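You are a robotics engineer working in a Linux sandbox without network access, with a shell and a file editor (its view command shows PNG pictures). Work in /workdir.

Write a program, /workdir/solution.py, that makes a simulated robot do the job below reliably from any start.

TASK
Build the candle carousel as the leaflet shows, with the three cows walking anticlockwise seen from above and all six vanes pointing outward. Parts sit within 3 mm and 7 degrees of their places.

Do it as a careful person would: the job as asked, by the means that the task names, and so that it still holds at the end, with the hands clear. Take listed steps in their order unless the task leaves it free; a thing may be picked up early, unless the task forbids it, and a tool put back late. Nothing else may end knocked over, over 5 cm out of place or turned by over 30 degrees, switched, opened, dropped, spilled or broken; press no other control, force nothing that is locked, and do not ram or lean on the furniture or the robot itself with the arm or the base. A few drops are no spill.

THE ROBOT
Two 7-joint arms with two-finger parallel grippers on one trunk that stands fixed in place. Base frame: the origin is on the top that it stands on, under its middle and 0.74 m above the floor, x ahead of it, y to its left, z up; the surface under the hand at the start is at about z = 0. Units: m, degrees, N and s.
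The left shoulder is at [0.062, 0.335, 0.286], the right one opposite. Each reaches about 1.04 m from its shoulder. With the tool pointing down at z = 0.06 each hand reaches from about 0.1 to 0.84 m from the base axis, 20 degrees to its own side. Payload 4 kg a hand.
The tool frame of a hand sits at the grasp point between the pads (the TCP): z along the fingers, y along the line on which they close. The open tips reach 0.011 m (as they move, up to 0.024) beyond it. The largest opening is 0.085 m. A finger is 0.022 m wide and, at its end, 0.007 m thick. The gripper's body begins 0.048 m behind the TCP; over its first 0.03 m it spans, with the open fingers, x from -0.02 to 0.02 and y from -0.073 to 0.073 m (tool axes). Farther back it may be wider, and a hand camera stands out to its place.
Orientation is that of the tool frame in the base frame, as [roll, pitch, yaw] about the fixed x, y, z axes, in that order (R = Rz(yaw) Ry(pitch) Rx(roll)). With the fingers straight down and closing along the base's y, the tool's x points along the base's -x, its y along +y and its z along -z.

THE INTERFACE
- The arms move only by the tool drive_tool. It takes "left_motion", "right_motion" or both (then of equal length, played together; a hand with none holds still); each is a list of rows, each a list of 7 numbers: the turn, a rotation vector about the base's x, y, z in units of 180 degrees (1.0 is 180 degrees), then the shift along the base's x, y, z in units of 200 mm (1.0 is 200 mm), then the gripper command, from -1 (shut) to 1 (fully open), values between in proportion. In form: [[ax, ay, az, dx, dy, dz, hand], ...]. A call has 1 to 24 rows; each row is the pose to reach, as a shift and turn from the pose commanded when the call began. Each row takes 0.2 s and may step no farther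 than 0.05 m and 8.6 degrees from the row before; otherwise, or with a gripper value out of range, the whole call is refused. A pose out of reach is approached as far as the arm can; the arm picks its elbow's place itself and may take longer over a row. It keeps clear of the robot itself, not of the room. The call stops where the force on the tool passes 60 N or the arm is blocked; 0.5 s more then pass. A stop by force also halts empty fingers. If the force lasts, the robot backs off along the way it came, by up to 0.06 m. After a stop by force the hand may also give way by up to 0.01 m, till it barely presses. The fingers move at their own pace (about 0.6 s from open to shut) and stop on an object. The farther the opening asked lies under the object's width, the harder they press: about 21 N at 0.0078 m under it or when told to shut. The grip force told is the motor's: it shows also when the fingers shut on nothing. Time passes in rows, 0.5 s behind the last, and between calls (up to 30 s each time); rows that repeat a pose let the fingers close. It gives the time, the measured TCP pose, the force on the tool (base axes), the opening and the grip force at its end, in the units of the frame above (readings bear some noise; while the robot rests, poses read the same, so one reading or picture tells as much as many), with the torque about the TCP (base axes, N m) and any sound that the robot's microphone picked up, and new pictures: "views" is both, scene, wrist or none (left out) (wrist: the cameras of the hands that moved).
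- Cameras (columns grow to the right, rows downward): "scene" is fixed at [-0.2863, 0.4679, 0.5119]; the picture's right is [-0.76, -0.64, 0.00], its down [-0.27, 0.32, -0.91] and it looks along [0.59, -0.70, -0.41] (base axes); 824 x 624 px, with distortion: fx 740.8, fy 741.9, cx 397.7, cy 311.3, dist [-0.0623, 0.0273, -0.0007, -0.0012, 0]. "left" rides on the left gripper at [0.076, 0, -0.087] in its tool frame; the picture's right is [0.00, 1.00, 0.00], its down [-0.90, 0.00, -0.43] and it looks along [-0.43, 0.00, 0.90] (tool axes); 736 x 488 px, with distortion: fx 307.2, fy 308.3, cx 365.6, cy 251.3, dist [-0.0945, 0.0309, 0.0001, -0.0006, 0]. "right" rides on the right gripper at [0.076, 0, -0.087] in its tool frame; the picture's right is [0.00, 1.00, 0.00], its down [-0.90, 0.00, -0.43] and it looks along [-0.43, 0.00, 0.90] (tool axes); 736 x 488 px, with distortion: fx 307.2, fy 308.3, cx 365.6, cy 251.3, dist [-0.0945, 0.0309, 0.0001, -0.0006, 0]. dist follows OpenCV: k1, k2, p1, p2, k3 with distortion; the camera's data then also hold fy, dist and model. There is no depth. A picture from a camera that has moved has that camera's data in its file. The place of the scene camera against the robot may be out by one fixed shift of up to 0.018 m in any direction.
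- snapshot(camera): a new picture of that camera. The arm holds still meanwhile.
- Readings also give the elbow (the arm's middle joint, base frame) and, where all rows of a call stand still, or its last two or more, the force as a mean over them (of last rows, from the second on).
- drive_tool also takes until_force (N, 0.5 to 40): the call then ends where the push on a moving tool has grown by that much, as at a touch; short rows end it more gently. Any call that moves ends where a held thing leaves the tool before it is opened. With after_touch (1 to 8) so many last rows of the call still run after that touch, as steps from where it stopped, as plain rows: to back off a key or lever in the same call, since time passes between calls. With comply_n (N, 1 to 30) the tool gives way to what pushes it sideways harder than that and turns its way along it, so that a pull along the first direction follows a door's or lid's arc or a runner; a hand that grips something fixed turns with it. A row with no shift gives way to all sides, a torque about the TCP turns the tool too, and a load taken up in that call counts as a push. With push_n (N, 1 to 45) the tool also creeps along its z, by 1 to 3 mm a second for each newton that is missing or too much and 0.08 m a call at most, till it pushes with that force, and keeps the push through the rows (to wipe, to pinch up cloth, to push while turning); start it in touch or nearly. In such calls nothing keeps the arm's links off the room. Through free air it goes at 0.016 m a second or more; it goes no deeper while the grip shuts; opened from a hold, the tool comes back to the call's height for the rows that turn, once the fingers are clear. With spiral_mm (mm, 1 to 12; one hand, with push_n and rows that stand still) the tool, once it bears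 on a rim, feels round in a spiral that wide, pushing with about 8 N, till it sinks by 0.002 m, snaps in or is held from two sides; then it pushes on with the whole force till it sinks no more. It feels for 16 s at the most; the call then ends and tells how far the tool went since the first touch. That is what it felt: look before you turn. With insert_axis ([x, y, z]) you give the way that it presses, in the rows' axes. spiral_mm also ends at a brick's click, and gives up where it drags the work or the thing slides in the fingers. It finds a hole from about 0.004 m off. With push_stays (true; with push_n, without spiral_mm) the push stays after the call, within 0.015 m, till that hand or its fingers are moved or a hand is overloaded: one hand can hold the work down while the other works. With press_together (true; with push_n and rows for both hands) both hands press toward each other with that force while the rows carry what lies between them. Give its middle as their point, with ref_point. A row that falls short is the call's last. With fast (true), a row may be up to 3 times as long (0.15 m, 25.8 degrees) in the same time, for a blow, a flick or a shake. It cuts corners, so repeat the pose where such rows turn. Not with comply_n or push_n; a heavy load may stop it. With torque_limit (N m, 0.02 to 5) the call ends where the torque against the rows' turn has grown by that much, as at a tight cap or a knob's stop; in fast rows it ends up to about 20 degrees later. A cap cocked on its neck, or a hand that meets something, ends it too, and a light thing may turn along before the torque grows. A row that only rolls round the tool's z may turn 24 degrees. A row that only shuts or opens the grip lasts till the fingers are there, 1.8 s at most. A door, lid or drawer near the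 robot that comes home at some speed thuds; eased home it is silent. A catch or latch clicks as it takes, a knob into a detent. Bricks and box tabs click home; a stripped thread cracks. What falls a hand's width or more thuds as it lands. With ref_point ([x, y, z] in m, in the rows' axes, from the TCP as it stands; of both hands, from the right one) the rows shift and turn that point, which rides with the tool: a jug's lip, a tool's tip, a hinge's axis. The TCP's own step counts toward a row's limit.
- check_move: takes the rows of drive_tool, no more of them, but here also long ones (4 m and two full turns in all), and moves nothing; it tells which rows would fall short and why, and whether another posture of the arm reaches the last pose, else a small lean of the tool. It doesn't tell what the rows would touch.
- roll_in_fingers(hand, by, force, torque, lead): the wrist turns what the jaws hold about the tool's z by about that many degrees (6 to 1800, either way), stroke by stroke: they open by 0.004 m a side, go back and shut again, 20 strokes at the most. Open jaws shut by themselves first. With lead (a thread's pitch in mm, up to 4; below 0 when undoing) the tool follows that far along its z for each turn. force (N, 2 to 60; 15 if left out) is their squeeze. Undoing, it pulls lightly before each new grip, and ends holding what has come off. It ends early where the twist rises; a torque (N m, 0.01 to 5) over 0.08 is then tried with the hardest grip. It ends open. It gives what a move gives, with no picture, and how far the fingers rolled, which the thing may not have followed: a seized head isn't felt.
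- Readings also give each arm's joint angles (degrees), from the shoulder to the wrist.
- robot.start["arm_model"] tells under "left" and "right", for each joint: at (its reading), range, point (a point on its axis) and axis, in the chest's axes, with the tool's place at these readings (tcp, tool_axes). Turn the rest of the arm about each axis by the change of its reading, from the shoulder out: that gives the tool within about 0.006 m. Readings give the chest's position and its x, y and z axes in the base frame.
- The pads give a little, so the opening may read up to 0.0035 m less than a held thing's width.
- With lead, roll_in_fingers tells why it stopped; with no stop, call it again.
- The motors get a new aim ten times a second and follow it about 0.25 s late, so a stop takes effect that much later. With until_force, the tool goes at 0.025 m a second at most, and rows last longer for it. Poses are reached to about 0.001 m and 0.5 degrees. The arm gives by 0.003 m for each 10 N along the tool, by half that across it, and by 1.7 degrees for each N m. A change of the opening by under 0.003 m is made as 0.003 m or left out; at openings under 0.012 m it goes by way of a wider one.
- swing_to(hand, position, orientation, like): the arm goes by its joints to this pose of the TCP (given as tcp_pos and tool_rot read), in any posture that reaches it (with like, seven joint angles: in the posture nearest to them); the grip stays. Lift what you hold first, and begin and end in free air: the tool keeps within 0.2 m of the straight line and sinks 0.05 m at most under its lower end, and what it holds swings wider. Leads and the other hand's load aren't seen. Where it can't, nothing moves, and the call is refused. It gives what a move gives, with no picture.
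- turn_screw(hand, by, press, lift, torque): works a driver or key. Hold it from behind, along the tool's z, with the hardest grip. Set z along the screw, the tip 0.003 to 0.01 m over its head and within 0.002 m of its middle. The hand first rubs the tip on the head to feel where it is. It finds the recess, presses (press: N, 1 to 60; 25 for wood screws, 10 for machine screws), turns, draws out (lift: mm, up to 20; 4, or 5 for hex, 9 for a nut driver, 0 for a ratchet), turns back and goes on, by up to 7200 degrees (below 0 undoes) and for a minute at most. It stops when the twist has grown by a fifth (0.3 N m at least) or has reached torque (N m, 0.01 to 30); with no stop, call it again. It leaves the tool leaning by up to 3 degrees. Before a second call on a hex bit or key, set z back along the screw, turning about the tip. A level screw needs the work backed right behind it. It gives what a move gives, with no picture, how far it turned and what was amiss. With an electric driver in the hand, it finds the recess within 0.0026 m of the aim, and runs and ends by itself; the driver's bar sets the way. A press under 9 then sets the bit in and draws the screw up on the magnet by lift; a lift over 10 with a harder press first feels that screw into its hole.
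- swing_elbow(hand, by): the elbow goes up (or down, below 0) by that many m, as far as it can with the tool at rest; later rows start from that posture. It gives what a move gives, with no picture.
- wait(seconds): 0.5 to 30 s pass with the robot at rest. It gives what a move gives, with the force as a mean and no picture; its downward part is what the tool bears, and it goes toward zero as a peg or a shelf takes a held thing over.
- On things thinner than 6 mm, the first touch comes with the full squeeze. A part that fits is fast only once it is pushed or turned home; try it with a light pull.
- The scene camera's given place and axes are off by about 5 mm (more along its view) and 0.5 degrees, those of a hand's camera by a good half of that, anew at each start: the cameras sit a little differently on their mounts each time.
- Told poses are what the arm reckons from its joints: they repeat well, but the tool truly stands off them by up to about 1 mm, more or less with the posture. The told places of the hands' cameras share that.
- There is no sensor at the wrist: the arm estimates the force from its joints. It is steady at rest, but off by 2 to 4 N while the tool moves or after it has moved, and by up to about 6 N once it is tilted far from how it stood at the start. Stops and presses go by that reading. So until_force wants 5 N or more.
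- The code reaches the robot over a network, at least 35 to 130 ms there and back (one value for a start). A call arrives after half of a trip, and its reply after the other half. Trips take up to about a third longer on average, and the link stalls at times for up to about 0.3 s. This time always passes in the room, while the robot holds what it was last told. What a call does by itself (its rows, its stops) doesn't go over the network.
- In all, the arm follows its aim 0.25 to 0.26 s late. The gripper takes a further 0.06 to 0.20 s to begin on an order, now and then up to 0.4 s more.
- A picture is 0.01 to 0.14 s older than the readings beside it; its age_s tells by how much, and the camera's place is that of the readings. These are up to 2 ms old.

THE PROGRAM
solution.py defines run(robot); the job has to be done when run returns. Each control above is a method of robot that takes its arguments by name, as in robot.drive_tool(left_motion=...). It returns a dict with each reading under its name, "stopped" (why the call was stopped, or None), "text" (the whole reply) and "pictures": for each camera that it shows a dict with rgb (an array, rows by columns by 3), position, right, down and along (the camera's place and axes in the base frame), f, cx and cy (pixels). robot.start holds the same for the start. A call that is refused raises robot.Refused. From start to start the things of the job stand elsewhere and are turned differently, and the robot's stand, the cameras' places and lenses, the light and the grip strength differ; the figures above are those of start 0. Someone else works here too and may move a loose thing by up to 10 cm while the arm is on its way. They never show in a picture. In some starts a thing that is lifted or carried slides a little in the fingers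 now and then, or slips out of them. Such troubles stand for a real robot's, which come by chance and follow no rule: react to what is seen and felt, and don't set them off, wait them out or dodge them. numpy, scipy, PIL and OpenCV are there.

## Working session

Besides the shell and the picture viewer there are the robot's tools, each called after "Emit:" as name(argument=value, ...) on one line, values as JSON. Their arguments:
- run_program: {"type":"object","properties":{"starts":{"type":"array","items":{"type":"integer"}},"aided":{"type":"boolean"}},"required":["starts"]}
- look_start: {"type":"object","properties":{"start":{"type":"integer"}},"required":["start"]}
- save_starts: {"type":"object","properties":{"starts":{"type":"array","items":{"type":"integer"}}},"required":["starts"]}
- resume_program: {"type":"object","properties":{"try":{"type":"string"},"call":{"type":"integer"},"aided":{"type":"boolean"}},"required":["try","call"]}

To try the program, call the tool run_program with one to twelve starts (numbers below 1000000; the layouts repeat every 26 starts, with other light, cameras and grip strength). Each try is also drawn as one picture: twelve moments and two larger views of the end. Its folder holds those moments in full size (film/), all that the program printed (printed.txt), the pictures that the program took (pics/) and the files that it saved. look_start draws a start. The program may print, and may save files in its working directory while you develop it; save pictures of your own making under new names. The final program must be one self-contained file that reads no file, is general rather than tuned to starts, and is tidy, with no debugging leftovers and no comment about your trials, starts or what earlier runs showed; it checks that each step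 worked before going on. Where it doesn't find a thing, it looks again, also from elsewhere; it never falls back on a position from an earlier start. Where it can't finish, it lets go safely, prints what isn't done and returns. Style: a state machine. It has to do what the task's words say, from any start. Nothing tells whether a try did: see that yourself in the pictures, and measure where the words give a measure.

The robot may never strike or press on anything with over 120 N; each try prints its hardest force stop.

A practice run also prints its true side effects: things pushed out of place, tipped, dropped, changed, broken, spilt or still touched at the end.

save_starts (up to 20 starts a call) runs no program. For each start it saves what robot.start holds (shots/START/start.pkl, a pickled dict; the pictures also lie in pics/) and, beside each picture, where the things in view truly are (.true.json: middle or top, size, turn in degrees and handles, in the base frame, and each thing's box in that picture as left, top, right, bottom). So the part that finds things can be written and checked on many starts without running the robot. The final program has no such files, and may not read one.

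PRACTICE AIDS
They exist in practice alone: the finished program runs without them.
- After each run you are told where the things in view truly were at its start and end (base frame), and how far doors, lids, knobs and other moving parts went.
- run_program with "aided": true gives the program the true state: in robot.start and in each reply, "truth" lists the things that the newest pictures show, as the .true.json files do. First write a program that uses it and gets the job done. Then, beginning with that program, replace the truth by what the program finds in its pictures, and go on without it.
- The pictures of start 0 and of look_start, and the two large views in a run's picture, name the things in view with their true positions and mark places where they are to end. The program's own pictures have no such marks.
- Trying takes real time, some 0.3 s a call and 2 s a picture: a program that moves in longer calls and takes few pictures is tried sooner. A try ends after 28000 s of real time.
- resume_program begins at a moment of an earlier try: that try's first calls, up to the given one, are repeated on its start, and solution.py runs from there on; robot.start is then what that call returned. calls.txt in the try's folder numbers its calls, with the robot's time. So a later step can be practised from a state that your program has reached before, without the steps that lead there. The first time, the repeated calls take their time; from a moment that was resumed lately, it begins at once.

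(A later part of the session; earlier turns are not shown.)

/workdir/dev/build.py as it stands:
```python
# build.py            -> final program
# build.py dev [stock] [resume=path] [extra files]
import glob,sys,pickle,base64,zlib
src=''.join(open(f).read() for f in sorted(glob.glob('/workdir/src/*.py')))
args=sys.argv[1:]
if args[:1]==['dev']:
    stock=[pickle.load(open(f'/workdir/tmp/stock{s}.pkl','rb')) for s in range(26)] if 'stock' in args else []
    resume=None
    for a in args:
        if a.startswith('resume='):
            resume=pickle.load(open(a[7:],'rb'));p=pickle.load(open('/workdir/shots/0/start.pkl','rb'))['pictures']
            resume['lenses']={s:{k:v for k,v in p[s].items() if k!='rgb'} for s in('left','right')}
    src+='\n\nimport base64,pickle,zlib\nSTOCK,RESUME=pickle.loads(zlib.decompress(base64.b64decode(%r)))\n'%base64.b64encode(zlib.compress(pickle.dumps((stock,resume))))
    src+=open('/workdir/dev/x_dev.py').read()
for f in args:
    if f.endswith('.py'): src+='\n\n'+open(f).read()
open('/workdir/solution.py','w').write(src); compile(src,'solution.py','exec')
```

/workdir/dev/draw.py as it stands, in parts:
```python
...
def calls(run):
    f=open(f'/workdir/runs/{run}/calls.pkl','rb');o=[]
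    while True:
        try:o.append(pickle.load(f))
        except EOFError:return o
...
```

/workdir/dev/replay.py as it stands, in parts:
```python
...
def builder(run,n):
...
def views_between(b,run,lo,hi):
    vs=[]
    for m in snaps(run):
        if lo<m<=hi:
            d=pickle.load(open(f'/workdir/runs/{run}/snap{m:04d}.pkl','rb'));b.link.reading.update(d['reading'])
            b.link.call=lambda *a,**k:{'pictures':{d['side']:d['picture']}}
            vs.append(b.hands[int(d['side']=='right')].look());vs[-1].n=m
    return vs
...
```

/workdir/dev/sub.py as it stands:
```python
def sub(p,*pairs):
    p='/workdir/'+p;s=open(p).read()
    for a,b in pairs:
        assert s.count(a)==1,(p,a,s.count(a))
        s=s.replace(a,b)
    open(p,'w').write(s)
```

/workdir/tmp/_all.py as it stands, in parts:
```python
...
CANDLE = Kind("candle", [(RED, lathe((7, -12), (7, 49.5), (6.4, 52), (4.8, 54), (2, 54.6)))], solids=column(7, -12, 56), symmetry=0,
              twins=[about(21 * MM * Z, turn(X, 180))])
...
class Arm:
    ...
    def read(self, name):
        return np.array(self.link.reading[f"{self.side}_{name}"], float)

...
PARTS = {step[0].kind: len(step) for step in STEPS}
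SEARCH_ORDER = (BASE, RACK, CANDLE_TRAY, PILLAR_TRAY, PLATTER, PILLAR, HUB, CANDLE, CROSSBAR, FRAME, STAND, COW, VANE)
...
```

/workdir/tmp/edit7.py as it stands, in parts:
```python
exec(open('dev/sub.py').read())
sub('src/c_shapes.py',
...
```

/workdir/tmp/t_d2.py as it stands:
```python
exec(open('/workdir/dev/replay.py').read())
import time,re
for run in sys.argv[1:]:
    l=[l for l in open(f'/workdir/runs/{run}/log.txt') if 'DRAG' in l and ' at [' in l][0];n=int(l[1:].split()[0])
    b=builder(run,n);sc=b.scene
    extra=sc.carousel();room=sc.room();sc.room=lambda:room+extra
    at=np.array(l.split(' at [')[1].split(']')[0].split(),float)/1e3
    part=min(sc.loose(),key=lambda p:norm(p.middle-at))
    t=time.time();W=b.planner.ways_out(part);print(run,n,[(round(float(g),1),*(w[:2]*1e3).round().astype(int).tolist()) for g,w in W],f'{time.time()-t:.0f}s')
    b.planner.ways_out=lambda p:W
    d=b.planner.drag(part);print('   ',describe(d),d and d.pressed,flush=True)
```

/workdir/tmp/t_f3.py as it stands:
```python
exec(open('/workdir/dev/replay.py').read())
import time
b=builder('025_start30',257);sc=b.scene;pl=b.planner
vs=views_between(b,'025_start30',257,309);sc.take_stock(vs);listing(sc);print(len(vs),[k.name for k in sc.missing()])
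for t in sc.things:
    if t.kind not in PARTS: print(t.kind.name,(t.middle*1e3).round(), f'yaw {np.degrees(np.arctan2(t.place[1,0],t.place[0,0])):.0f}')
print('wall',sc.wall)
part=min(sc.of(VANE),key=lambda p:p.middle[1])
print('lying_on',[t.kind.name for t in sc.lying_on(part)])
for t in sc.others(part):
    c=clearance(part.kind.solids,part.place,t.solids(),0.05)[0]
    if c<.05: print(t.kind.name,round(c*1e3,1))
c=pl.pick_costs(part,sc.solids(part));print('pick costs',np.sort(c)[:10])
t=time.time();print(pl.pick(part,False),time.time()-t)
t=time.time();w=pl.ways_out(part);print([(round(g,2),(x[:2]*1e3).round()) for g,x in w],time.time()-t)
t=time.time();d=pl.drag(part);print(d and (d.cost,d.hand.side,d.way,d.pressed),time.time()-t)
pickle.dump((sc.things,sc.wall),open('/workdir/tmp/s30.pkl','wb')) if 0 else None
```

```bash
cd /workdir && export OPENBLAS_NUM_THREADS=1 && python3 - <<'EOF'
exec(open('dev/sub.py').read())
sub('tmp/t_d2.py',("    b=builder(run,n);","    n=max(m for m in (int(f[-8:-4]) for f in glob.glob(f'/workdir/runs/{run}/state*.pkl')) if m<=n)\n    b=builder(run,n);[setattr(h,'part',None) for h in b.hands];b.scene.things=[t for t in b.scene.things if t.kind is not CANDLE or t in b.scene.built.values()];"))
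EOF
(timeout 560 python3 tmp/t_d2.py 025_start4 025_start30 > tmp/o1.txt 2>&1 &) ; timeout 560 python3 tmp/t_d2.py 025_start108 025_start134 > tmp/o2.txt 2>&1; sleep 15; cat tmp/o1.txt tmp/o2.txt
```

```text
025_start4 202 [(12.0, 47, 17), (12.3, 4, 25), (12.7, -4, 25), (13.0, -12, 22), (13.1, 38, 32)] 23s
    left vane at [ 211.57 -445.26    7.77] way [ 5.21 29.54  0.  ] cost 16.65 z[-0.37 -0.37 -0.85] False
025_start30 203 [(11.6, -4, 25), (11.9, -12, 22), (12.9, 13, 22), (13.0, 4, 25), (13.6, 50, 0)] 19s
    right vane at [ 211.96 -444.76    7.57] way [-5.21 29.54  0.  ] cost 16.37 z[-0.37 -0.37 -0.85] False
025_start108 206 [(12.6, -4, 25), (13.6, 4, 25), (13.6, 13, 22), (14.0, 23, -9), (14.0, 38, 32)] 19s
    left vane at [ 212.57 -444.01    7.01] way [-4.34 24.62  0.  ] cost 18.02 z[-0.22 -0.22 -0.95] True
025_start134 206 [(11.3, 47, 17), (11.6, 50, 0), (11.9, 38, 32), (12.2, 90, 0), (13.9, 85, 31)] 17s
    left vane at [ 212.11 -445.67    7.52] way [51.68 18.81  0.  ] cost 15.85 z[-0.37 -0.37 -0.85] False
```

```bash
cd /workdir && python3 dev/build.py && python3 -c "
import ast;ast.parse(open('solution.py').read())" && wc solution.py && grep -n "open(\|pickle\|DEV\|print(" solution.py; diff <(cat tmp/solution_022.py) solution.py | grep -c '^[<>]'; python3 -m pyflakes solution.py 2>&1 | head; cp solution.py tmp/solution_026.py; rm -rf tmp/src_bak9; cp -r src tmp/src_bak9
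export OPENBLAS_NUM_THREADS=1; timeout 500 python3 tmp/t_f3.py 2>&1 | tail -16
```

```text
  2627  16695 139401 solution.py
923:def footprint(bodies, place, origin, size):
946:        inside = footprint(bodies, turn(Z, degrees), np.full(3, -half * CELL), (2 * half + 1,) * 2).astype("f4")
957:            cells |= footprint(thing.shape.pieces, thing.place, GRID[0, 0], cells.shape) > 0
2278:                print(f"Setback: {trouble}.")
2466:        print("The carousel is built.")
2478:        print("Not built in:", ", ".join(f"{count} x {name}" for name, count in missing.items()) or "nothing, but the last check failed")
98
python3.13: No module named pyflakes
leaflet [ 539. -114.  138.] yaw 0
leaflet [530. 597. 138.] yaw 0
pane rack [265. 339.  14.] yaw 0
base [ 232. -130.   10.] yaw -90
vane rack [380. -65.  13.] yaw -0
candle tray [ 270. -327.   12.] yaw 179
pillar tray [ 386. -373.   12.] yaw 79
lantern frame [161. 182.   6.] yaw 27
platter stand [190.  60.  12.] yaw 0
wall -0.4969999999999999
lying_on []
candle tray -6.1
pick costs [inf inf inf inf inf inf inf inf inf inf]
None 0.09463381767272949
[(np.float64(6.22), array([  4., -25.])), (np.float64(6.26), array([ 13., -22.])), (np.float64(6.46), array([ -4., -25.])), (np.float64(6.91), array([ 38., -32.])), (np.float64(6.94), array([ 25., -43.]))] 13.06279468536377
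None 14.172370910644531
```

```bash
cd /workdir && export OPENBLAS_NUM_THREADS=1; python3 - <<'EOF'
exec(open('dev/sub.py').read())
sub('tmp/t_f3.py',("vs=views_between(b,'025_start30',257,309);","[setattr(t,'support',.8) for t in sc.things if t.kind in SEARCH_ORDER and t.kind not in PARTS]\nvs=views_between(b,'025_start30',257,309);"))
EOF
timeout 500 python3 tmp/t_f3.py 2>&1 | tail -16
```

```text
leaflet [ 539. -114.  138.] yaw 0
leaflet [530. 597. 138.] yaw 0
pane rack [265. 339.  14.] yaw 0
base [ 232. -130.   10.] yaw -90
vane rack [380. -65.  13.] yaw -0
candle tray [ 270. -322.   13.] yaw -1
pillar tray [ 386. -373.   12.] yaw 79
lantern frame [161. 182.   6.] yaw 27
platter stand [190.  60.  12.] yaw 0
wall -0.4969999999999999
lying_on []
candle tray -1.4
pick costs [1.67 2.59 2.6   inf  inf  inf  inf  inf  inf  inf]
None 0.10347223281860352
[(np.float64(6.17), array([ 13., -22.])), (np.float64(6.19), array([ 19., -16.])), (np.float64(6.2), array([  4., -25.])), (np.float64(6.42), array([ -4., -25.])), (np.float64(6.83), array([ 38., -32.]))] 13.275262117385864
(np.float64(12.580403371152356), 'right', array([ 0.01, -0.02,  0.  ]), True) 14.191688537597656
```

Emit:
run_program(starts=[209,212,214,215,216,217,219,221,222,223,226,229])

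```text
start 209: the program ran to its end; ended at 3828 s after 1573 calls; force stops 0; side effects: none; picture: runs/026_start209/film.png
truly, at the start (base frame, m): carousel base middle [0.282, -0.08, 0.009], turned -90.0 degrees; carousel platter middle [0.32, 0.11, 0.077], turned -58.0 degrees; wooden cow middle [0.338, -0.182, 0.016], turned 161.0 degrees; wooden cow middle [0.211, -0.211, 0.02], turned -163.0 degrees; wooden cow middle [0.36, -0.401, 0.02], turned 25.0 degrees; carousel pillar middle [0.436, -0.27, 0.082], turned -85.0 degrees; carousel candle middle [0.297, -0.298, 0.045], turned -90.0 degrees; carousel pillar middle [0.442, -0.326, 0.082], turned -85.0 degrees; carousel candle middle [0.357, -0.298, 0.045], turned -90.0 degrees; carousel crossbar middle [0.439, 0.231, 0.006], turned 32.0 degrees; carousel hub middle [0.146, 0.043, 0.013], turned -74.0 degrees; carousel vane middle [0.476, 0.22, 0.017], turned -43.0 degrees; carousel vane middle [0.377, -0.036, 0.007], turned 88.0 degrees; carousel vane middle [0.16, 0.182, 0.01], turned 87.0 degrees; carousel vane middle [0.443, -0.047, 0.029], turned 0.0 degrees; carousel vane middle [0.443, -0.11, 0.029], turned 0.0 degrees
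truly, at the end (base frame, m): carousel base middle [0.285, -0.079, 0.009], turned -91.0 degrees; carousel platter middle [0.285, -0.079, 0.087], turned -92.0 degrees; wooden cow middle [0.3, -0.053, 0.044], turned 148.0 degrees; wooden cow middle [0.254, -0.08, 0.044], turned -92.0 degrees; wooden cow middle [0.3, -0.106, 0.044], turned 29.0 degrees; carousel pillar middle [0.286, -0.01, 0.076], turned 67.0 degrees; carousel candle middle [0.262, 0.032, 0.007], turned 153.0 degrees; carousel pillar middle [0.283, -0.148, 0.076], turned -33.0 degrees; carousel candle middle [0.354, -0.08, 0.039], turned -151.0 degrees; carousel crossbar middle [0.439, 0.231, 0.006], turned 32.0 degrees; carousel hub middle [0.146, 0.043, 0.013], turned -74.0 degrees; carousel vane middle [0.476, 0.22, 0.017], turned -43.0 degrees; carousel vane middle [0.359, 0.277, 0.007], turned -47.0 degrees; carousel vane middle [0.16, 0.182, 0.01], turned 87.0 degrees; carousel vane middle [0.445, -0.047, 0.029], turned 0.0 degrees; carousel vane middle [0.445, -0.11, 0.029], turned 0.0 degrees
Setback: the candle cannot be made out.
Setback: the left hand shut to 0 mm instead of 14.
Setback: no candle can be reached.
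Setback: no candle can be reached.
Setback: the candle is not where it was expected.
Setback: the candle is not where it was expected.
Setback: the candle is not where it was expected.
Not built in: 1 x candle, 1 x crossbar, 1 x hub, 6 x vane

start 212: the program ran to its end; ended at 2798 s after 1565 calls; force stops 0; side effects: none; picture: runs/026_start212/film.png
truly, at the start (base frame, m): carousel base middle [0.232, -0.13, 0.009], turned -90.0 degrees; carousel platter middle [0.171, 0.128, 0.083], turned 139.0 degrees; wooden cow middle [0.131, -0.234, 0.007], turned -51.0 degrees; wooden cow middle [0.152, -0.278, 0.02], turned -28.0 degrees; wooden cow middle [0.307, -0.236, 0.007], turned 78.0 degrees; carousel pillar middle [0.39, -0.344, 0.082], turned -100.0 degrees; carousel candle middle [0.237, -0.367, 0.045], turned -91.0 degrees; carousel pillar middle [0.38, -0.4, 0.082], turned -100.0 degrees; carousel candle middle [0.297, -0.369, 0.045], turned -91.0 degrees; carousel crossbar middle [0.303, 0.14, 0.006], turned -107.0 degrees; carousel hub middle [0.081, -0.143, 0.013], turned -141.0 degrees; carousel vane middle [0.413, 0.152, 0.01], turned 164.0 degrees; carousel vane middle [0.304, 0.139, 0.017], turned 0.0 degrees; carousel vane middle [0.33, 0.097, 0.023], turned -17.0 degrees; carousel vane middle [0.394, -0.096, 0.029], turned 0.0 degrees; carousel vane middle [0.302, -0.033, 0.01], turned -12.0 degrees
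truly, at the end (base frame, m): carousel base middle [0.232, -0.13, 0.009], turned -90.0 degrees; carousel platter middle [0.232, -0.13, 0.087], turned 90.0 degrees; wooden cow middle [0.216, -0.104, 0.044], turned -150.0 degrees; wooden cow middle [0.263, -0.129, 0.044], turned 90.0 degrees; wooden cow middle [0.217, -0.157, 0.044], turned -30.0 degrees; carousel pillar middle [0.232, -0.061, 0.076], turned -66.0 degrees; carousel candle middle [0.163, -0.13, 0.039], turned -2.0 degrees; carousel pillar middle [0.232, -0.199, 0.076], turned -41.0 degrees; carousel candle middle [0.301, -0.129, 0.039], turned 149.0 degrees; carousel crossbar middle [0.232, -0.129, 0.139], turned -90.0 degrees; carousel hub middle [0.232, -0.13, 0.167], turned -91.0 degrees; carousel vane middle [0.231, -0.183, 0.183], turned -91.0 degrees; carousel vane middle [0.233, -0.077, 0.183], turned 89.0 degrees; carousel vane middle [0.186, -0.156, 0.183], turned -151.0 degrees; carousel vane middle [0.278, -0.104, 0.183], turned 29.0 degrees; carousel vane middle [0.187, -0.103, 0.183], turned 149.0 degrees
Setback: the left hand met something.
Setback: the right hand met something.
Setback: the right hand met something.
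Setback: the vane does not sit in its place.
Setback: no vane can be reached.
Setback: the vane has shifted in the fingers.
The carousel is built.

start 214: the program ran to its end; ended at 2099 s after 1268 calls; force stops 0; side effects: none; picture: runs/026_start214/film.png
truly, at the start (base frame, m): carousel base middle [0.282, -0.13, 0.009], turned -90.0 degrees; carousel platter middle [0.228, 0.164, 0.091], turned -169.0 degrees; wooden cow middle [0.139, -0.221, 0.02], turned 39.0 degrees; wooden cow middle [0.309, -0.406, 0.02], turned 1.0 degrees; wooden cow middle [0.221, -0.373, 0.02], turned -151.0 degrees; carousel pillar middle [0.436, -0.348, 0.082], turned -74.0 degrees; carousel candle middle [0.297, -0.348, 0.045], turned -90.0 degrees; carousel pillar middle [0.451, -0.402, 0.082], turned -74.0 degrees; carousel candle middle [0.357, -0.348, 0.045], turned -90.0 degrees; carousel crossbar middle [0.401, 0.148, 0.006], turned 4.0 degrees; carousel hub middle [0.119, 0.008, 0.013], turned 10.0 degrees; carousel vane middle [0.434, 0.139, 0.02], turned -115.0 degrees; carousel vane middle [0.303, -0.028, 0.007], turned -32.0 degrees; carousel vane middle [0.398, -0.171, 0.03], turned 10.0 degrees; carousel vane middle [0.341, 0.056, 0.009], turned -17.0 degrees; carousel vane middle [0.155, -0.153, 0.01], turned -72.0 degrees
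truly, at the end (base frame, m): carousel base middle [0.282, -0.13, 0.009], turned -90.0 degrees; carousel platter middle [0.282, -0.13, 0.087], turned -150.0 degrees; wooden cow middle [0.267, -0.157, 0.044], turned -29.0 degrees; wooden cow middle [0.313, -0.128, 0.044], turned 90.0 degrees; wooden cow middle [0.265, -0.104, 0.044], turned -149.0 degrees; carousel pillar middle [0.282, -0.061, 0.076], turned 104.0 degrees; carousel candle middle [0.213, -0.13, 0.039], turned 30.0 degrees; carousel pillar middle [0.282, -0.199, 0.076], turned -104.0 degrees; carousel candle middle [0.351, -0.13, 0.039], turned -32.0 degrees; carousel crossbar middle [0.282, -0.13, 0.139], turned 90.0 degrees; carousel hub middle [0.282, -0.13, 0.167], turned 89.0 degrees; carousel vane middle [0.236, -0.156, 0.183], turned -151.0 degrees; carousel vane middle [0.327, -0.157, 0.183], turned -31.0 degrees; carousel vane middle [0.236, -0.103, 0.183], turned 149.0 degrees; carousel vane middle [0.282, -0.077, 0.183], turned 89.0 degrees; carousel vane middle [0.281, -0.183, 0.183], turned -91.0 degrees
Setback: the left hand shut to 10 mm instead of 15.
Setback: the left hand met something.
The carousel is built.

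start 215: the program ran to its end; ended at 1974 s after 1178 calls; force stops 0; side effects: none; picture: runs/026_start215/film.png
truly, at the start (base frame, m): carousel base middle [0.276, -0.065, 0.009], turned -96.0 degrees; carousel platter middle [0.161, 0.167, 0.076], turned -144.0 degrees; wooden cow middle [0.162, -0.052, 0.007], turned -68.0 degrees; wooden cow middle [0.327, -0.159, 0.007], turned 18.0 degrees; wooden cow middle [0.216, -0.337, 0.02], turned -32.0 degrees; carousel pillar middle [0.436, -0.284, 0.082], turned -95.0 degrees; carousel candle middle [0.297, -0.298, 0.045], turned -90.0 degrees; carousel pillar middle [0.431, -0.34, 0.082], turned -95.0 degrees; carousel candle middle [0.357, -0.298, 0.045], turned -90.0 degrees; carousel crossbar middle [0.324, 0.186, 0.006], turned 86.0 degrees; carousel hub middle [0.109, 0.071, 0.013], turned 36.0 degrees; carousel vane middle [0.352, 0.251, 0.016], turned 16.0 degrees; carousel vane middle [0.48, 0.226, 0.01], turned 19.0 degrees; carousel vane middle [0.489, 0.075, 0.011], turned -91.0 degrees; carousel vane middle [0.453, -0.026, 0.029], turned 115.0 degrees; carousel vane middle [0.217, -0.204, 0.01], turned 98.0 degrees
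truly, at the end (base frame, m): carousel base middle [0.276, -0.065, 0.009], turned -96.0 degrees; carousel platter middle [0.276, -0.065, 0.087], turned -156.0 degrees; wooden cow middle [0.263, -0.037, 0.044], turned -156.0 degrees; wooden cow middle [0.307, -0.067, 0.044], turned 84.0 degrees; wooden cow middle [0.259, -0.09, 0.044], turned -36.0 degrees; carousel pillar middle [0.284, 0.004, 0.076], turned -72.0 degrees; carousel candle middle [0.345, -0.072, 0.039], turned -6.0 degrees; carousel pillar middle [0.269, -0.134, 0.076], turned -41.0 degrees; carousel candle middle [0.208, -0.058, 0.039], turned 175.0 degrees; carousel crossbar middle [0.277, -0.065, 0.139], turned 84.0 degrees; carousel hub middle [0.276, -0.065, 0.167], turned 25.0 degrees; carousel vane middle [0.272, -0.118, 0.183], turned -95.0 degrees; carousel vane middle [0.233, -0.035, 0.183], turned 145.0 degrees; carousel vane middle [0.228, -0.087, 0.183], turned -155.0 degrees; carousel vane middle [0.281, -0.012, 0.183], turned 85.0 degrees; carousel vane middle [0.32, -0.095, 0.183], turned -35.0 degrees
Setback: the left hand met something.
The carousel is built.

start 216: the program ran to its end; ended at 2138 s after 1285 calls; force stops 0; side effects: none; picture: runs/026_start216/film.png
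truly, at the start (base frame, m): carousel base middle [0.282, -0.08, 0.009], turned -90.0 degrees; carousel platter middle [0.247, 0.164, 0.081], turned -5.0 degrees; wooden cow middle [0.123, -0.068, 0.02], turned -12.0 degrees; wooden cow middle [0.364, -0.148, 0.02], turned 119.0 degrees; wooden cow middle [0.369, -0.356, 0.02], turned -105.0 degrees; carousel pillar middle [0.429, -0.264, 0.082], turned -86.0 degrees; carousel candle middle [0.265, -0.296, 0.045], turned -90.0 degrees; carousel pillar middle [0.433, -0.32, 0.082], turned -86.0 degrees; carousel candle middle [0.325, -0.296, 0.045], turned -90.0 degrees; carousel crossbar middle [0.398, 0.214, 0.006], turned -170.0 degrees; carousel hub middle [0.131, 0.035, 0.013], turned -172.0 degrees; carousel vane middle [0.444, 0.142, 0.029], turned 0.0 degrees; carousel vane middle [0.375, 0.054, 0.007], turned -113.0 degrees; carousel vane middle [0.356, 0.259, 0.01], turned 8.0 degrees; carousel vane middle [0.392, -0.045, 0.019], turned -36.0 degrees; carousel vane middle [0.136, -0.198, 0.01], turned -149.0 degrees
truly, at the end (base frame, m): carousel base middle [0.282, -0.08, 0.009], turned -90.0 degrees; carousel platter middle [0.282, -0.08, 0.087], turned -30.0 degrees; wooden cow middle [0.268, -0.107, 0.044], turned -31.0 degrees; wooden cow middle [0.266, -0.053, 0.044], turned -150.0 degrees; wooden cow middle [0.313, -0.079, 0.044], turned 89.0 degrees; carousel pillar middle [0.282, -0.011, 0.076], turned 93.0 degrees; carousel candle middle [0.213, -0.08, 0.039], turned -89.0 degrees; carousel pillar middle [0.282, -0.149, 0.076], turned -56.0 degrees; carousel candle middle [0.351, -0.08, 0.039], turned -150.0 degrees; carousel crossbar middle [0.282, -0.08, 0.139], turned 90.0 degrees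; carousel hub middle [0.282, -0.08, 0.167], turned -31.0 degrees; carousel vane middle [0.283, -0.027, 0.183], turned 89.0 degrees; carousel vane middle [0.237, -0.052, 0.183], turned 149.0 degrees; carousel vane middle [0.281, -0.133, 0.183], turned -91.0 degrees; carousel vane middle [0.236, -0.105, 0.183], turned -151.0 degrees; carousel vane middle [0.329, -0.054, 0.183], turned 29.0 degrees
Setback: the hub slipped in the left hand.
Setback: the right arm did not get where it was sent.
Setback: the left hand met something.
Setback: the right hand met something.
The carousel is built.

start 217: the program ran to its end; ended at 1755 s after 1115 calls; force stops 0; side effects: none; picture: runs/026_start217/film.png
truly, at the start (base frame, m): carousel base middle [0.282, -0.08, 0.009], turned -90.0 degrees; carousel platter middle [0.31, 0.098, 0.083], turned -76.0 degrees; wooden cow middle [0.155, -0.071, 0.02], turned 55.0 degrees; wooden cow middle [0.097, -0.07, 0.02], turned -160.0 degrees; wooden cow middle [0.367, -0.347, 0.02], turned 5.0 degrees; carousel pillar middle [0.437, -0.255, 0.082], turned -84.0 degrees; carousel candle middle [0.301, -0.322, 0.045], turned -87.0 degrees; carousel pillar middle [0.443, -0.311, 0.082], turned -84.0 degrees; carousel candle middle [0.361, -0.319, 0.045], turned -87.0 degrees; carousel hub middle [0.132, 0.019, 0.013], turned -147.0 degrees; carousel vane middle [0.172, 0.174, 0.009], turned -165.0 degrees; carousel vane middle [0.426, 0.256, 0.01], turned 48.0 degrees; carousel vane middle [0.419, 0.015, 0.029], turned 12.0 degrees; carousel vane middle [0.379, -0.112, 0.011], turned 78.0 degrees; carousel vane middle [0.185, -0.265, 0.01], turned 176.0 degrees; carousel vane middle [0.325, -0.015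, 0.023], turned -61.0 degrees
truly, at the end (base frame, m): carousel base middle [0.281, -0.079, 0.009], turned -90.0 degrees; carousel platter middle [0.281, -0.079, 0.087], turned -89.0 degrees; wooden cow middle [0.25, -0.081, 0.044], turned -89.0 degrees; wooden cow middle [0.296, -0.052, 0.044], turned 150.0 degrees; wooden cow middle [0.298, -0.105, 0.044], turned 31.0 degrees; carousel pillar middle [0.281, -0.148, 0.076], turned -27.0 degrees; carousel candle middle [0.35, -0.079, 0.039], turned -117.0 degrees; carousel pillar middle [0.281, -0.01, 0.076], turned 5.0 degrees; carousel candle middle [0.212, -0.079, 0.039], turned -124.0 degrees; carousel crossbar middle [0.281, -0.079, 0.139], turned 90.0 degrees; carousel hub middle [0.281, -0.079, 0.167], turned -151.0 degrees; carousel vane middle [0.28, -0.132, 0.183], turned -91.0 degrees; carousel vane middle [0.327, -0.106, 0.183], turned -31.0 degrees; carousel vane middle [0.328, -0.053, 0.183], turned 29.0 degrees; carousel vane middle [0.282, -0.026, 0.183], turned 89.0 degrees; carousel vane middle [0.236, -0.052, 0.183], turned 149.0 degrees
The carousel is built.

start 219: the program ran to its end; ended at 1938 s after 1211 calls; force stops 0; side effects: none; picture: runs/026_start219/film.png
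truly, at the start (base frame, m): carousel base middle [0.264, -0.089, 0.009], turned -89.0 degrees; carousel platter middle [0.235, 0.201, 0.091], turned 68.0 degrees; wooden cow middle [0.213, -0.344, 0.02], turned -154.0 degrees; wooden cow middle [0.39, -0.373, 0.02], turned 170.0 degrees; wooden cow middle [0.505, -0.331, 0.02], turned -108.0 degrees; carousel pillar middle [0.427, -0.258, 0.082], turned -87.0 degrees; carousel candle middle [0.292, -0.326, 0.045], turned -89.0 degrees; carousel pillar middle [0.429, -0.314, 0.082], turned -87.0 degrees; carousel candle middle [0.352, -0.324, 0.045], turned -89.0 degrees; carousel crossbar middle [0.339, 0.113, 0.006], turned -88.0 degrees; carousel hub middle [0.124, 0.075, 0.013], turned -146.0 degrees; carousel vane middle [0.462, 0.205, 0.01], turned -95.0 degrees; carousel vane middle [0.15, -0.032, 0.007], turned -175.0 degrees; carousel vane middle [0.36, 0.182, 0.011], turned 161.0 degrees; carousel vane middle [0.373, 0.068, 0.007], turned 68.0 degrees; carousel vane middle [0.4, -0.066, 0.029], turned -79.0 degrees
truly, at the end (base frame, m): carousel base middle [0.265, -0.089, 0.009], turned -89.0 degrees; carousel platter middle [0.265, -0.089, 0.087], turned 92.0 degrees; wooden cow middle [0.248, -0.064, 0.044], turned -148.0 degrees; wooden cow middle [0.251, -0.117, 0.044], turned -29.0 degrees; wooden cow middle [0.296, -0.087, 0.044], turned 91.0 degrees; carousel pillar middle [0.266, -0.158, 0.076], turned -89.0 degrees; carousel candle middle [0.334, -0.089, 0.039], turned -57.0 degrees; carousel pillar middle [0.264, -0.02, 0.076], turned -58.0 degrees; carousel candle middle [0.196, -0.09, 0.039], turned -88.0 degrees; carousel crossbar middle [0.265, -0.09, 0.139], turned -89.0 degrees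; carousel hub middle [0.265, -0.089, 0.167], turned 148.0 degrees; carousel vane middle [0.31, -0.117, 0.183], turned -32.0 degrees; carousel vane middle [0.22, -0.062, 0.183], turned 148.0 degrees; carousel vane middle [0.267, -0.036, 0.183], turned 88.0 degrees; carousel vane middle [0.218, -0.114, 0.183], turned -152.0 degrees; carousel vane middle [0.264, -0.142, 0.183], turned -92.0 degrees
The carousel is built.

start 221: the program ran to its end; ended at 1771 s after 1109 calls; force stops 0; side effects: none; picture: runs/026_start221/film.png
truly, at the start (base frame, m): carousel base middle [0.282, -0.13, 0.009], turned -90.0 degrees; carousel platter middle [0.102, 0.085, 0.076], turned 44.0 degrees; wooden cow middle [0.167, -0.252, 0.02], turned 83.0 degrees; wooden cow middle [0.231, -0.234, 0.02], turned -30.0 degrees; wooden cow middle [0.358, -0.445, 0.02], turned 83.0 degrees; carousel pillar middle [0.452, -0.305, 0.082], turned -87.0 degrees; carousel candle middle [0.272, -0.367, 0.045], turned -88.0 degrees; carousel pillar middle [0.455, -0.361, 0.082], turned -87.0 degrees; carousel candle middle [0.332, -0.365, 0.045], turned -88.0 degrees; carousel crossbar middle [0.401, 0.199, 0.006], turned 48.0 degrees; carousel hub middle [0.159, -0.049, 0.013], turned -84.0 degrees; carousel vane middle [0.328, -0.088, 0.023], turned -93.0 degrees; carousel vane middle [0.433, 0.164, 0.007], turned -171.0 degrees; carousel vane middle [0.414, -0.172, 0.029], turned -32.0 degrees; carousel vane middle [0.443, -0.097, 0.029], turned 0.0 degrees; carousel vane middle [0.332, 0.029, 0.01], turned -135.0 degrees
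truly, at the end (base frame, m): carousel base middle [0.282, -0.13, 0.009], turned -90.0 degrees; carousel platter middle [0.282, -0.13, 0.087], turned 90.0 degrees; wooden cow middle [0.313, -0.129, 0.044], turned 90.0 degrees; wooden cow middle [0.267, -0.157, 0.044], turned -30.0 degrees; wooden cow middle [0.266, -0.104, 0.044], turned -150.0 degrees; carousel pillar middle [0.282, -0.061, 0.076], turned -31.0 degrees; carousel candle middle [0.351, -0.13, 0.039], turned -152.0 degrees; carousel pillar middle [0.282, -0.199, 0.076], turned -57.0 degrees; carousel candle middle [0.213, -0.13, 0.039], turned -29.0 degrees; carousel crossbar middle [0.282, -0.13, 0.139], turned 90.0 degrees; carousel hub middle [0.282, -0.13, 0.167], turned -90.0 degrees; carousel vane middle [0.236, -0.103, 0.183], turned 150.0 degrees; carousel vane middle [0.328, -0.104, 0.183], turned 30.0 degrees; carousel vane middle [0.282, -0.183, 0.183], turned -90.0 degrees; carousel vane middle [0.328, -0.157, 0.183], turned -30.0 degrees; carousel vane middle [0.282, -0.077, 0.183], turned 90.0 degrees
The carousel is built.

start 222: the program ran to its end; ended at 7207 s after 3431 calls; force stops 1, the hardest at 60 N; side effects: none; picture: runs/026_start222/film.png
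truly, at the start (base frame, m): carousel base middle [0.282, -0.08, 0.009], turned -90.0 degrees; carousel platter middle [0.127, 0.107, 0.077], turned -4.0 degrees; wooden cow middle [0.242, -0.259, 0.02], turned 50.0 degrees; wooden cow middle [0.137, -0.169, 0.02], turned -153.0 degrees; wooden cow middle [0.228, -0.206, 0.02], turned 5.0 degrees; carousel pillar middle [0.437, -0.308, 0.082], turned -84.0 degrees; carousel candle middle [0.297, -0.298, 0.045], turned -90.0 degrees; carousel pillar middle [0.443, -0.364, 0.082], turned -84.0 degrees; carousel candle middle [0.357, -0.298, 0.045], turned -90.0 degrees; carousel crossbar middle [0.321, 0.134, 0.006], turned -86.0 degrees; carousel hub middle [0.133, -0.006, 0.013], turned -80.0 degrees; carousel vane middle [0.359, 0.114, 0.011], turned -113.0 degrees; carousel vane middle [0.366, 0.023, 0.01], turned -108.0 degrees; carousel vane middle [0.449, -0.024, 0.029], turned 123.0 degrees; carousel vane middle [0.351, -0.392, 0.007], turned -109.0 degrees; carousel vane middle [0.337, 0.225, 0.007], turned 144.0 degrees
truly, at the end (base frame, m): carousel base middle [0.282, -0.08, 0.009], turned -90.0 degrees; carousel platter middle [0.27, -0.095, 0.094], turned 21.0 degrees; wooden cow middle [0.131, -0.003, 0.007], turned 110.0 degrees; wooden cow middle [0.247, -0.082, 0.048], turned -97.0 degrees; wooden cow middle [0.295, -0.111, 0.054], turned 23.0 degrees; carousel pillar middle [0.282, -0.011, 0.076], turned 56.0 degrees; carousel candle middle [0.351, -0.08, 0.039], turned -79.0 degrees; carousel pillar middle [0.143, -0.241, 0.009], turned -123.0 degrees; carousel candle middle [0.213, -0.08, 0.039], turned -89.0 degrees; carousel crossbar middle [0.418, 0.237, 0.006], turned -165.0 degrees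; carousel hub middle [0.353, 0.063, 0.013], turned 79.0 degrees; carousel vane middle [0.301, 0.1, 0.009], turned -100.0 degrees; carousel vane middle [0.482, 0.405, 0.009], turned 102.0 degrees; carousel vane middle [0.303, 0.045, 0.029], turned -161.0 degrees; carousel vane middle [0.388, 0.074, 0.034], turned 24.0 degrees; carousel vane middle [0.363, 0.115, 0.029], turned 79.0 degrees
Setback: the candle does not sit in its place.
Setback: the vane slipped in the right hand.
Setback: the right hand shut to 0 mm instead of 16.
Setback: the hub is not where it was expected.
Setback: the right arm did not get where it was sent.
Setback: no vane was found.
Setback: no vane was found.
Setback: no vane was found.
Setback: no vane was found.
Setback: no vane was found.
Setback: no vane was found.
Setback: no vane was found.
Setback: no vane was found.
Setback: no vane was found.
Setback: the right arm did not get where it was sent.
Setback: no vane was found.
Setback: the right arm did not get where it was sent.
Setback: no vane was found.
Setback: the right arm did not get where it was sent.
Setback: no vane was found.
Setback: no vane was found.
Setback: no vane was found.
Setback: no vane was found.
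Setback: no vane was found.
Setback: no vane was found.
Setback: no vane can be reached.
Setback: no hub was found.
Setback: no hub was found.
Setback: no hub was found.
Setback: no hub was found.
Setback: the cow cannot be built in as it is held.
Setback: the right arm did not get where it was sent.
Setback: the cow cannot be made out.
Setback: the cow cannot be made out.
Setback: drive_tool was refused: row 1 steps farther than a row can; nothing moved.
Setback: the cow cannot be built in as it is held.
Setback: the cow has shifted in the fingers.
Setback: the cow cannot be made out.
Setback: the cow cannot be made out.
Setback: the cow cannot be made out.
Not built in: 2 x cow, 1 x pillar, 1 x crossbar, 1 x hub, 2 x vane

start 223: the program ran to its end; ended at 2247 s after 1401 calls; force stops 0; side effects: none; picture: runs/026_start223/film.png
truly, at the start (base frame, m): carousel base middle [0.282, -0.08, 0.009], turned -90.0 degrees; carousel platter middle [0.128, 0.198, 0.077], turned -143.0 degrees; wooden cow middle [0.259, 0.033, 0.02], turned 176.0 degrees; wooden cow middle [0.482, -0.366, 0.02], turned 134.0 degrees; wooden cow middle [0.345, 0.073, 0.02], turned 12.0 degrees; carousel pillar middle [0.453, -0.236, 0.082], turned -99.0 degrees; carousel candle middle [0.262, -0.323, 0.045], turned -113.0 degrees; carousel pillar middle [0.444, -0.291, 0.082], turned -99.0 degrees; carousel candle middle [0.317, -0.347, 0.045], turned -113.0 degrees; carousel crossbar middle [0.341, 0.166, 0.006], turned 106.0 degrees; carousel hub middle [0.139, -0.013, 0.013], turned -173.0 degrees; carousel vane middle [0.376, 0.182, 0.007], turned 86.0 degrees; carousel vane middle [0.444, 0.079, 0.029], turned 0.0 degrees; carousel vane middle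 [0.444, 0.016, 0.029], turned 0.0 degrees; carousel vane middle [0.483, 0.241, 0.007], turned 49.0 degrees; carousel vane middle [0.163, -0.127, 0.01], turned -68.0 degrees
truly, at the end (base frame, m): carousel base middle [0.282, -0.081, 0.009], turned -90.0 degrees; carousel platter middle [0.282, -0.081, 0.087], turned -31.0 degrees; wooden cow middle [0.265, -0.054, 0.044], turned -151.0 degrees; wooden cow middle [0.267, -0.107, 0.044], turned -31.0 degrees; wooden cow middle [0.313, -0.08, 0.044], turned 89.0 degrees; carousel pillar middle [0.282, -0.15, 0.076], turned 173.0 degrees; carousel candle middle [0.213, -0.081, 0.039], turned -143.0 degrees; carousel pillar middle [0.282, -0.012, 0.076], turned -131.0 degrees; carousel candle middle [0.351, -0.081, 0.039], turned -97.0 degrees; carousel crossbar middle [0.282, -0.08, 0.139], turned 90.0 degrees; carousel hub middle [0.282, -0.081, 0.167], turned -151.0 degrees; carousel vane middle [0.283, -0.028, 0.183], turned 89.0 degrees; carousel vane middle [0.281, -0.133, 0.183], turned -91.0 degrees; carousel vane middle [0.328, -0.055, 0.183], turned 29.0 degrees; carousel vane middle [0.236, -0.106, 0.183], turned -151.0 degrees; carousel vane middle [0.236, -0.053, 0.183], turned 149.0 degrees
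Setback: the candle does not sit in its place.
The carousel is built.

start 226: the program ran to its end; ended at 2260 s after 1517 calls; force stops 0; side effects: none; picture: runs/026_start226/film.png
truly, at the start (base frame, m): carousel base middle [0.282, -0.08, 0.009], turned -90.0 degrees; carousel platter middle [0.165, 0.116, 0.076], turned -54.0 degrees; wooden cow middle [0.156, -0.035, 0.02], turned -10.0 degrees; wooden cow middle [0.236, -0.191, 0.02], turned 115.0 degrees; wooden cow middle [0.488, -0.375, 0.02], turned 30.0 degrees; carousel pillar middle [0.446, -0.261, 0.082], turned -91.0 degrees; carousel candle middle [0.297, -0.298, 0.045], turned -90.0 degrees; carousel pillar middle [0.445, -0.317, 0.082], turned -91.0 degrees; carousel candle middle [0.357, -0.298, 0.045], turned -90.0 degrees; carousel crossbar middle [0.435, 0.237, 0.006], turned 147.0 degrees; carousel hub middle [0.163, 0.019, 0.013], turned -90.0 degrees; carousel vane middle [0.436, 0.19, 0.011], turned 0.0 degrees; carousel vane middle [0.357, 0.137, 0.01], turned -71.0 degrees; carousel vane middle [0.476, 0.048, 0.011], turned -112.0 degrees; carousel vane middle [0.267, 0.007, 0.022], turned -85.0 degrees; carousel vane middle [0.178, -0.1, 0.01], turned 85.0 degrees
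truly, at the end (base frame, m): carousel base middle [0.282, -0.08, 0.009], turned -90.0 degrees; carousel platter middle [0.282, -0.08, 0.087], turned -30.0 degrees; wooden cow middle [0.267, -0.107, 0.044], turned -30.0 degrees; wooden cow middle [0.313, -0.079, 0.044], turned 90.0 degrees; wooden cow middle [0.266, -0.054, 0.044], turned -150.0 degrees; carousel pillar middle [0.282, -0.011, 0.076], turned 88.0 degrees; carousel candle middle [0.213, -0.08, 0.039], turned -120.0 degrees; carousel pillar middle [0.282, -0.149, 0.076], turned -30.0 degrees; carousel candle middle [0.351, -0.08, 0.039], turned 0.0 degrees; carousel crossbar middle [0.282, -0.08, 0.139], turned 90.0 degrees; carousel hub middle [0.282, -0.08, 0.167], turned -88.0 degrees; carousel vane middle [0.327, -0.052, 0.183], turned 32.0 degrees; carousel vane middle [0.328, -0.105, 0.183], turned -28.0 degrees; carousel vane middle [0.28, -0.027, 0.183], turned 92.0 degrees; carousel vane middle [0.284, -0.133, 0.183], turned -88.0 degrees; carousel vane middle [0.237, -0.108, 0.183], turned -148.0 degrees
Setback: the hub is not where it was expected.
Setback: the vane does not go in.
Setback: the left hand met something.
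The carousel is built.

start 229: the program ran to its end; ended at 2538 s after 1460 calls; force stops 0; side effects: none; picture: runs/026_start229/film.png
truly, at the start (base frame, m): carousel base middle [0.282, -0.08, 0.009], turned -90.0 degrees; carousel platter middle [0.184, 0.087, 0.093], turned -71.0 degrees; wooden cow middle [0.228, -0.255, 0.02], turned 22.0 degrees; wooden cow middle [0.256, -0.322, 0.02], turned 28.0 degrees; wooden cow middle [0.451, -0.371, 0.02], turned -171.0 degrees; carousel pillar middle [0.454, -0.265, 0.082], turned -95.0 degrees; carousel candle middle [0.307, -0.314, 0.045], turned -88.0 degrees; carousel pillar middle [0.45, -0.321, 0.082], turned -95.0 degrees; carousel candle middle [0.367, -0.311, 0.045], turned -88.0 degrees; carousel crossbar middle [0.321, 0.142, 0.006], turned -94.0 degrees; carousel hub middle [0.13, -0.06, 0.013], turned -176.0 degrees; carousel vane middle [0.383, 0.239, 0.007], turned 168.0 degrees; carousel vane middle [0.401, 0.174, 0.01], turned 11.0 degrees; carousel vane middle [0.362, -0.156, 0.009], turned -141.0 degrees; carousel vane middle [0.484, 0.232, 0.01], turned 86.0 degrees; carousel vane middle [0.184, -0.192, 0.01], turned -176.0 degrees
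truly, at the end (base frame, m): carousel base middle [0.282, -0.08, 0.009], turned -90.0 degrees; carousel platter middle [0.282, -0.08, 0.087], turned -91.0 degrees; wooden cow middle [0.298, -0.106, 0.044], turned 29.0 degrees; wooden cow middle [0.251, -0.08, 0.044], turned -91.0 degrees; wooden cow middle [0.297, -0.053, 0.044], turned 149.0 degrees; carousel pillar middle [0.282, -0.011, 0.076], turned 55.0 degrees; carousel candle middle [0.213, -0.08, 0.039], turned -147.0 degrees; carousel pillar middle [0.282, -0.149, 0.076], turned -76.0 degrees; carousel candle middle [0.351, -0.08, 0.039], turned 3.0 degrees; carousel crossbar middle [0.282, -0.08, 0.139], turned -90.0 degrees; carousel hub middle [0.282, -0.08, 0.167], turned -150.0 degrees; carousel vane middle [0.236, -0.054, 0.183], turned 150.0 degrees; carousel vane middle [0.328, -0.106, 0.183], turned -30.0 degrees; carousel vane middle [0.282, -0.027, 0.183], turned 90.0 degrees; carousel vane middle [0.282, -0.133, 0.183], turned -90.0 degrees; carousel vane middle [0.236, -0.107, 0.183], turned -150.0 degrees
Setback: the pillar is not where it was expected.
Setback: the vane has shifted in the fingers.
Setback: there is no room for the vane.
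Setback: there is no room for the vane.
Setback: there is no room for the vane.
Setback: there is no room for the vane.
Setback: there is no room for the vane.
Setback: the vane does not sit in its place.
The carousel is built.
```

```bash
cd /workdir
ls runs/026_start209 runs/026_start209/film; ls runs/026_start209/pics | wc -l; ls runs/026_start209/pics | head -6; head -5 runs/026_start209/calls.txt | cut -c1-300; cat runs/026_start209/pics/$(ls runs/026_start209/pics | grep json | sed -n 10p)
```

```text
runs/026_start209:
calls.txt
film
film.png
pics
printed.txt
solution.py

runs/026_start209/film:
00_0s.png
01_47s.png
02_175s.png
03_280s.png
04_563s.png
05_859s.png
06_1226s.png
07_1520s.png
08_2146s.png
09_2639s.png
10_3468s.png
11_3828s.png
772
000_left.json
000_left.png
000_right.json
000_right.png
000_scene.json
000_scene.png
1 1.9 s swing_to
2 3.9 s swing_to
3 5.7 s swing_to
4 7.6 s swing_to
5 9.4 s swing_to
{"position": [0.2803, -0.0801, 0.3495], "right": [0.0058, -1.0, -0.0021], "down": [-0.9136, -0.0061, 0.4065], "along": [-0.4066, -0.0004, -0.9136], "f": 307.2, "cx": 365.6, "cy": 251.3, "fy": 308.3, "dist": [-0.0945, 0.0309, 0.0001, -0.0006, 0], "model": "radial", "age_s": 0.045}
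```

View /workdir/runs/026_start222/film.png

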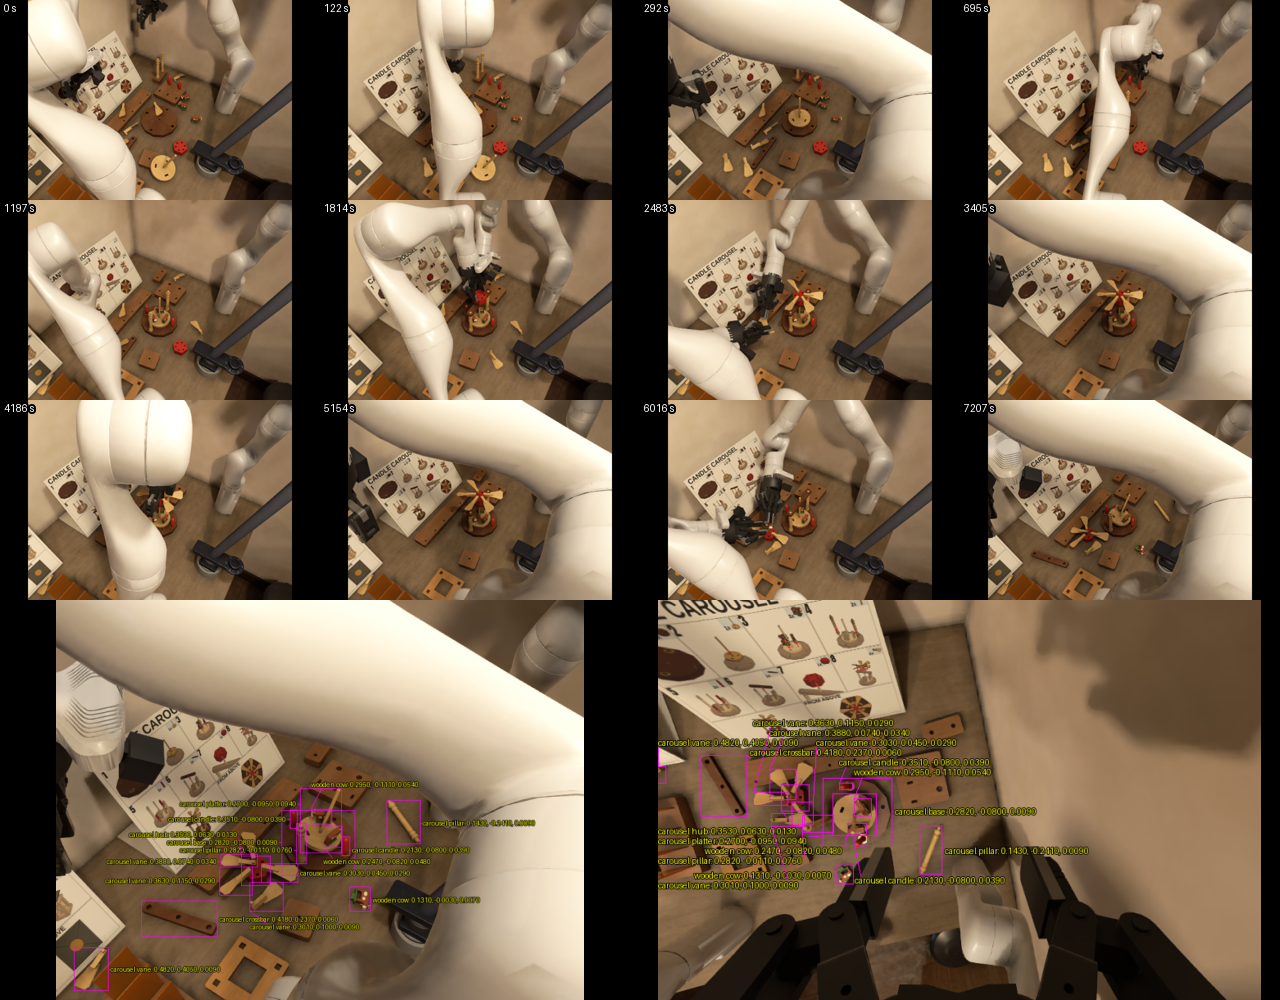

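```bash
cd /workdir && ls runs/026_start222/pics | grep png | wc -l; ls runs/026_start222/pics | grep png | tail -3; awk '{print $4}' runs/026_start222/calls.txt | sort | uniq -c; python3 - <<'EOF'
L=[l.split() for l in open('runs/026_start222/calls.txt')]
print(L[100:110])
import json,glob
P=sorted(glob.glob('runs/026_start222/pics/*.json'),key=lambda f:int(f.split('/')[-1].split('_')[0]))
print([p.split('/')[-1] for p in P[:12]],len(P))
EOF
```

```text
939
990_right.png
995_right.png
998_right.png
    808 drive_tool
    936 snapshot
   1653 swing_to
[['101', '218.8', 's', 'drive_tool'], ['102', '218.9', 's', 'snapshot'], ['103', '219.0', 's', 'snapshot'], ['104', '219.9', 's', 'drive_tool'], ['105', '220.7', 's', 'drive_tool'], ['106', '221.5', 's', 'drive_tool'], ['107', '222.2', 's', 'drive_tool'], ['108', '223.0', 's', 'drive_tool'], ['109', '223.8', 's', 'drive_tool'], ['110', '224.5', 's', 'drive_tool']]
['000_left.json', '000_scene.json', '000_right.json', '006_left.json', '008_left.json', '011_left.json', '014_left.json', '018_left.json', '021_left.json', '028_right.json', '033_right.json', '038_right.json'] 939
```

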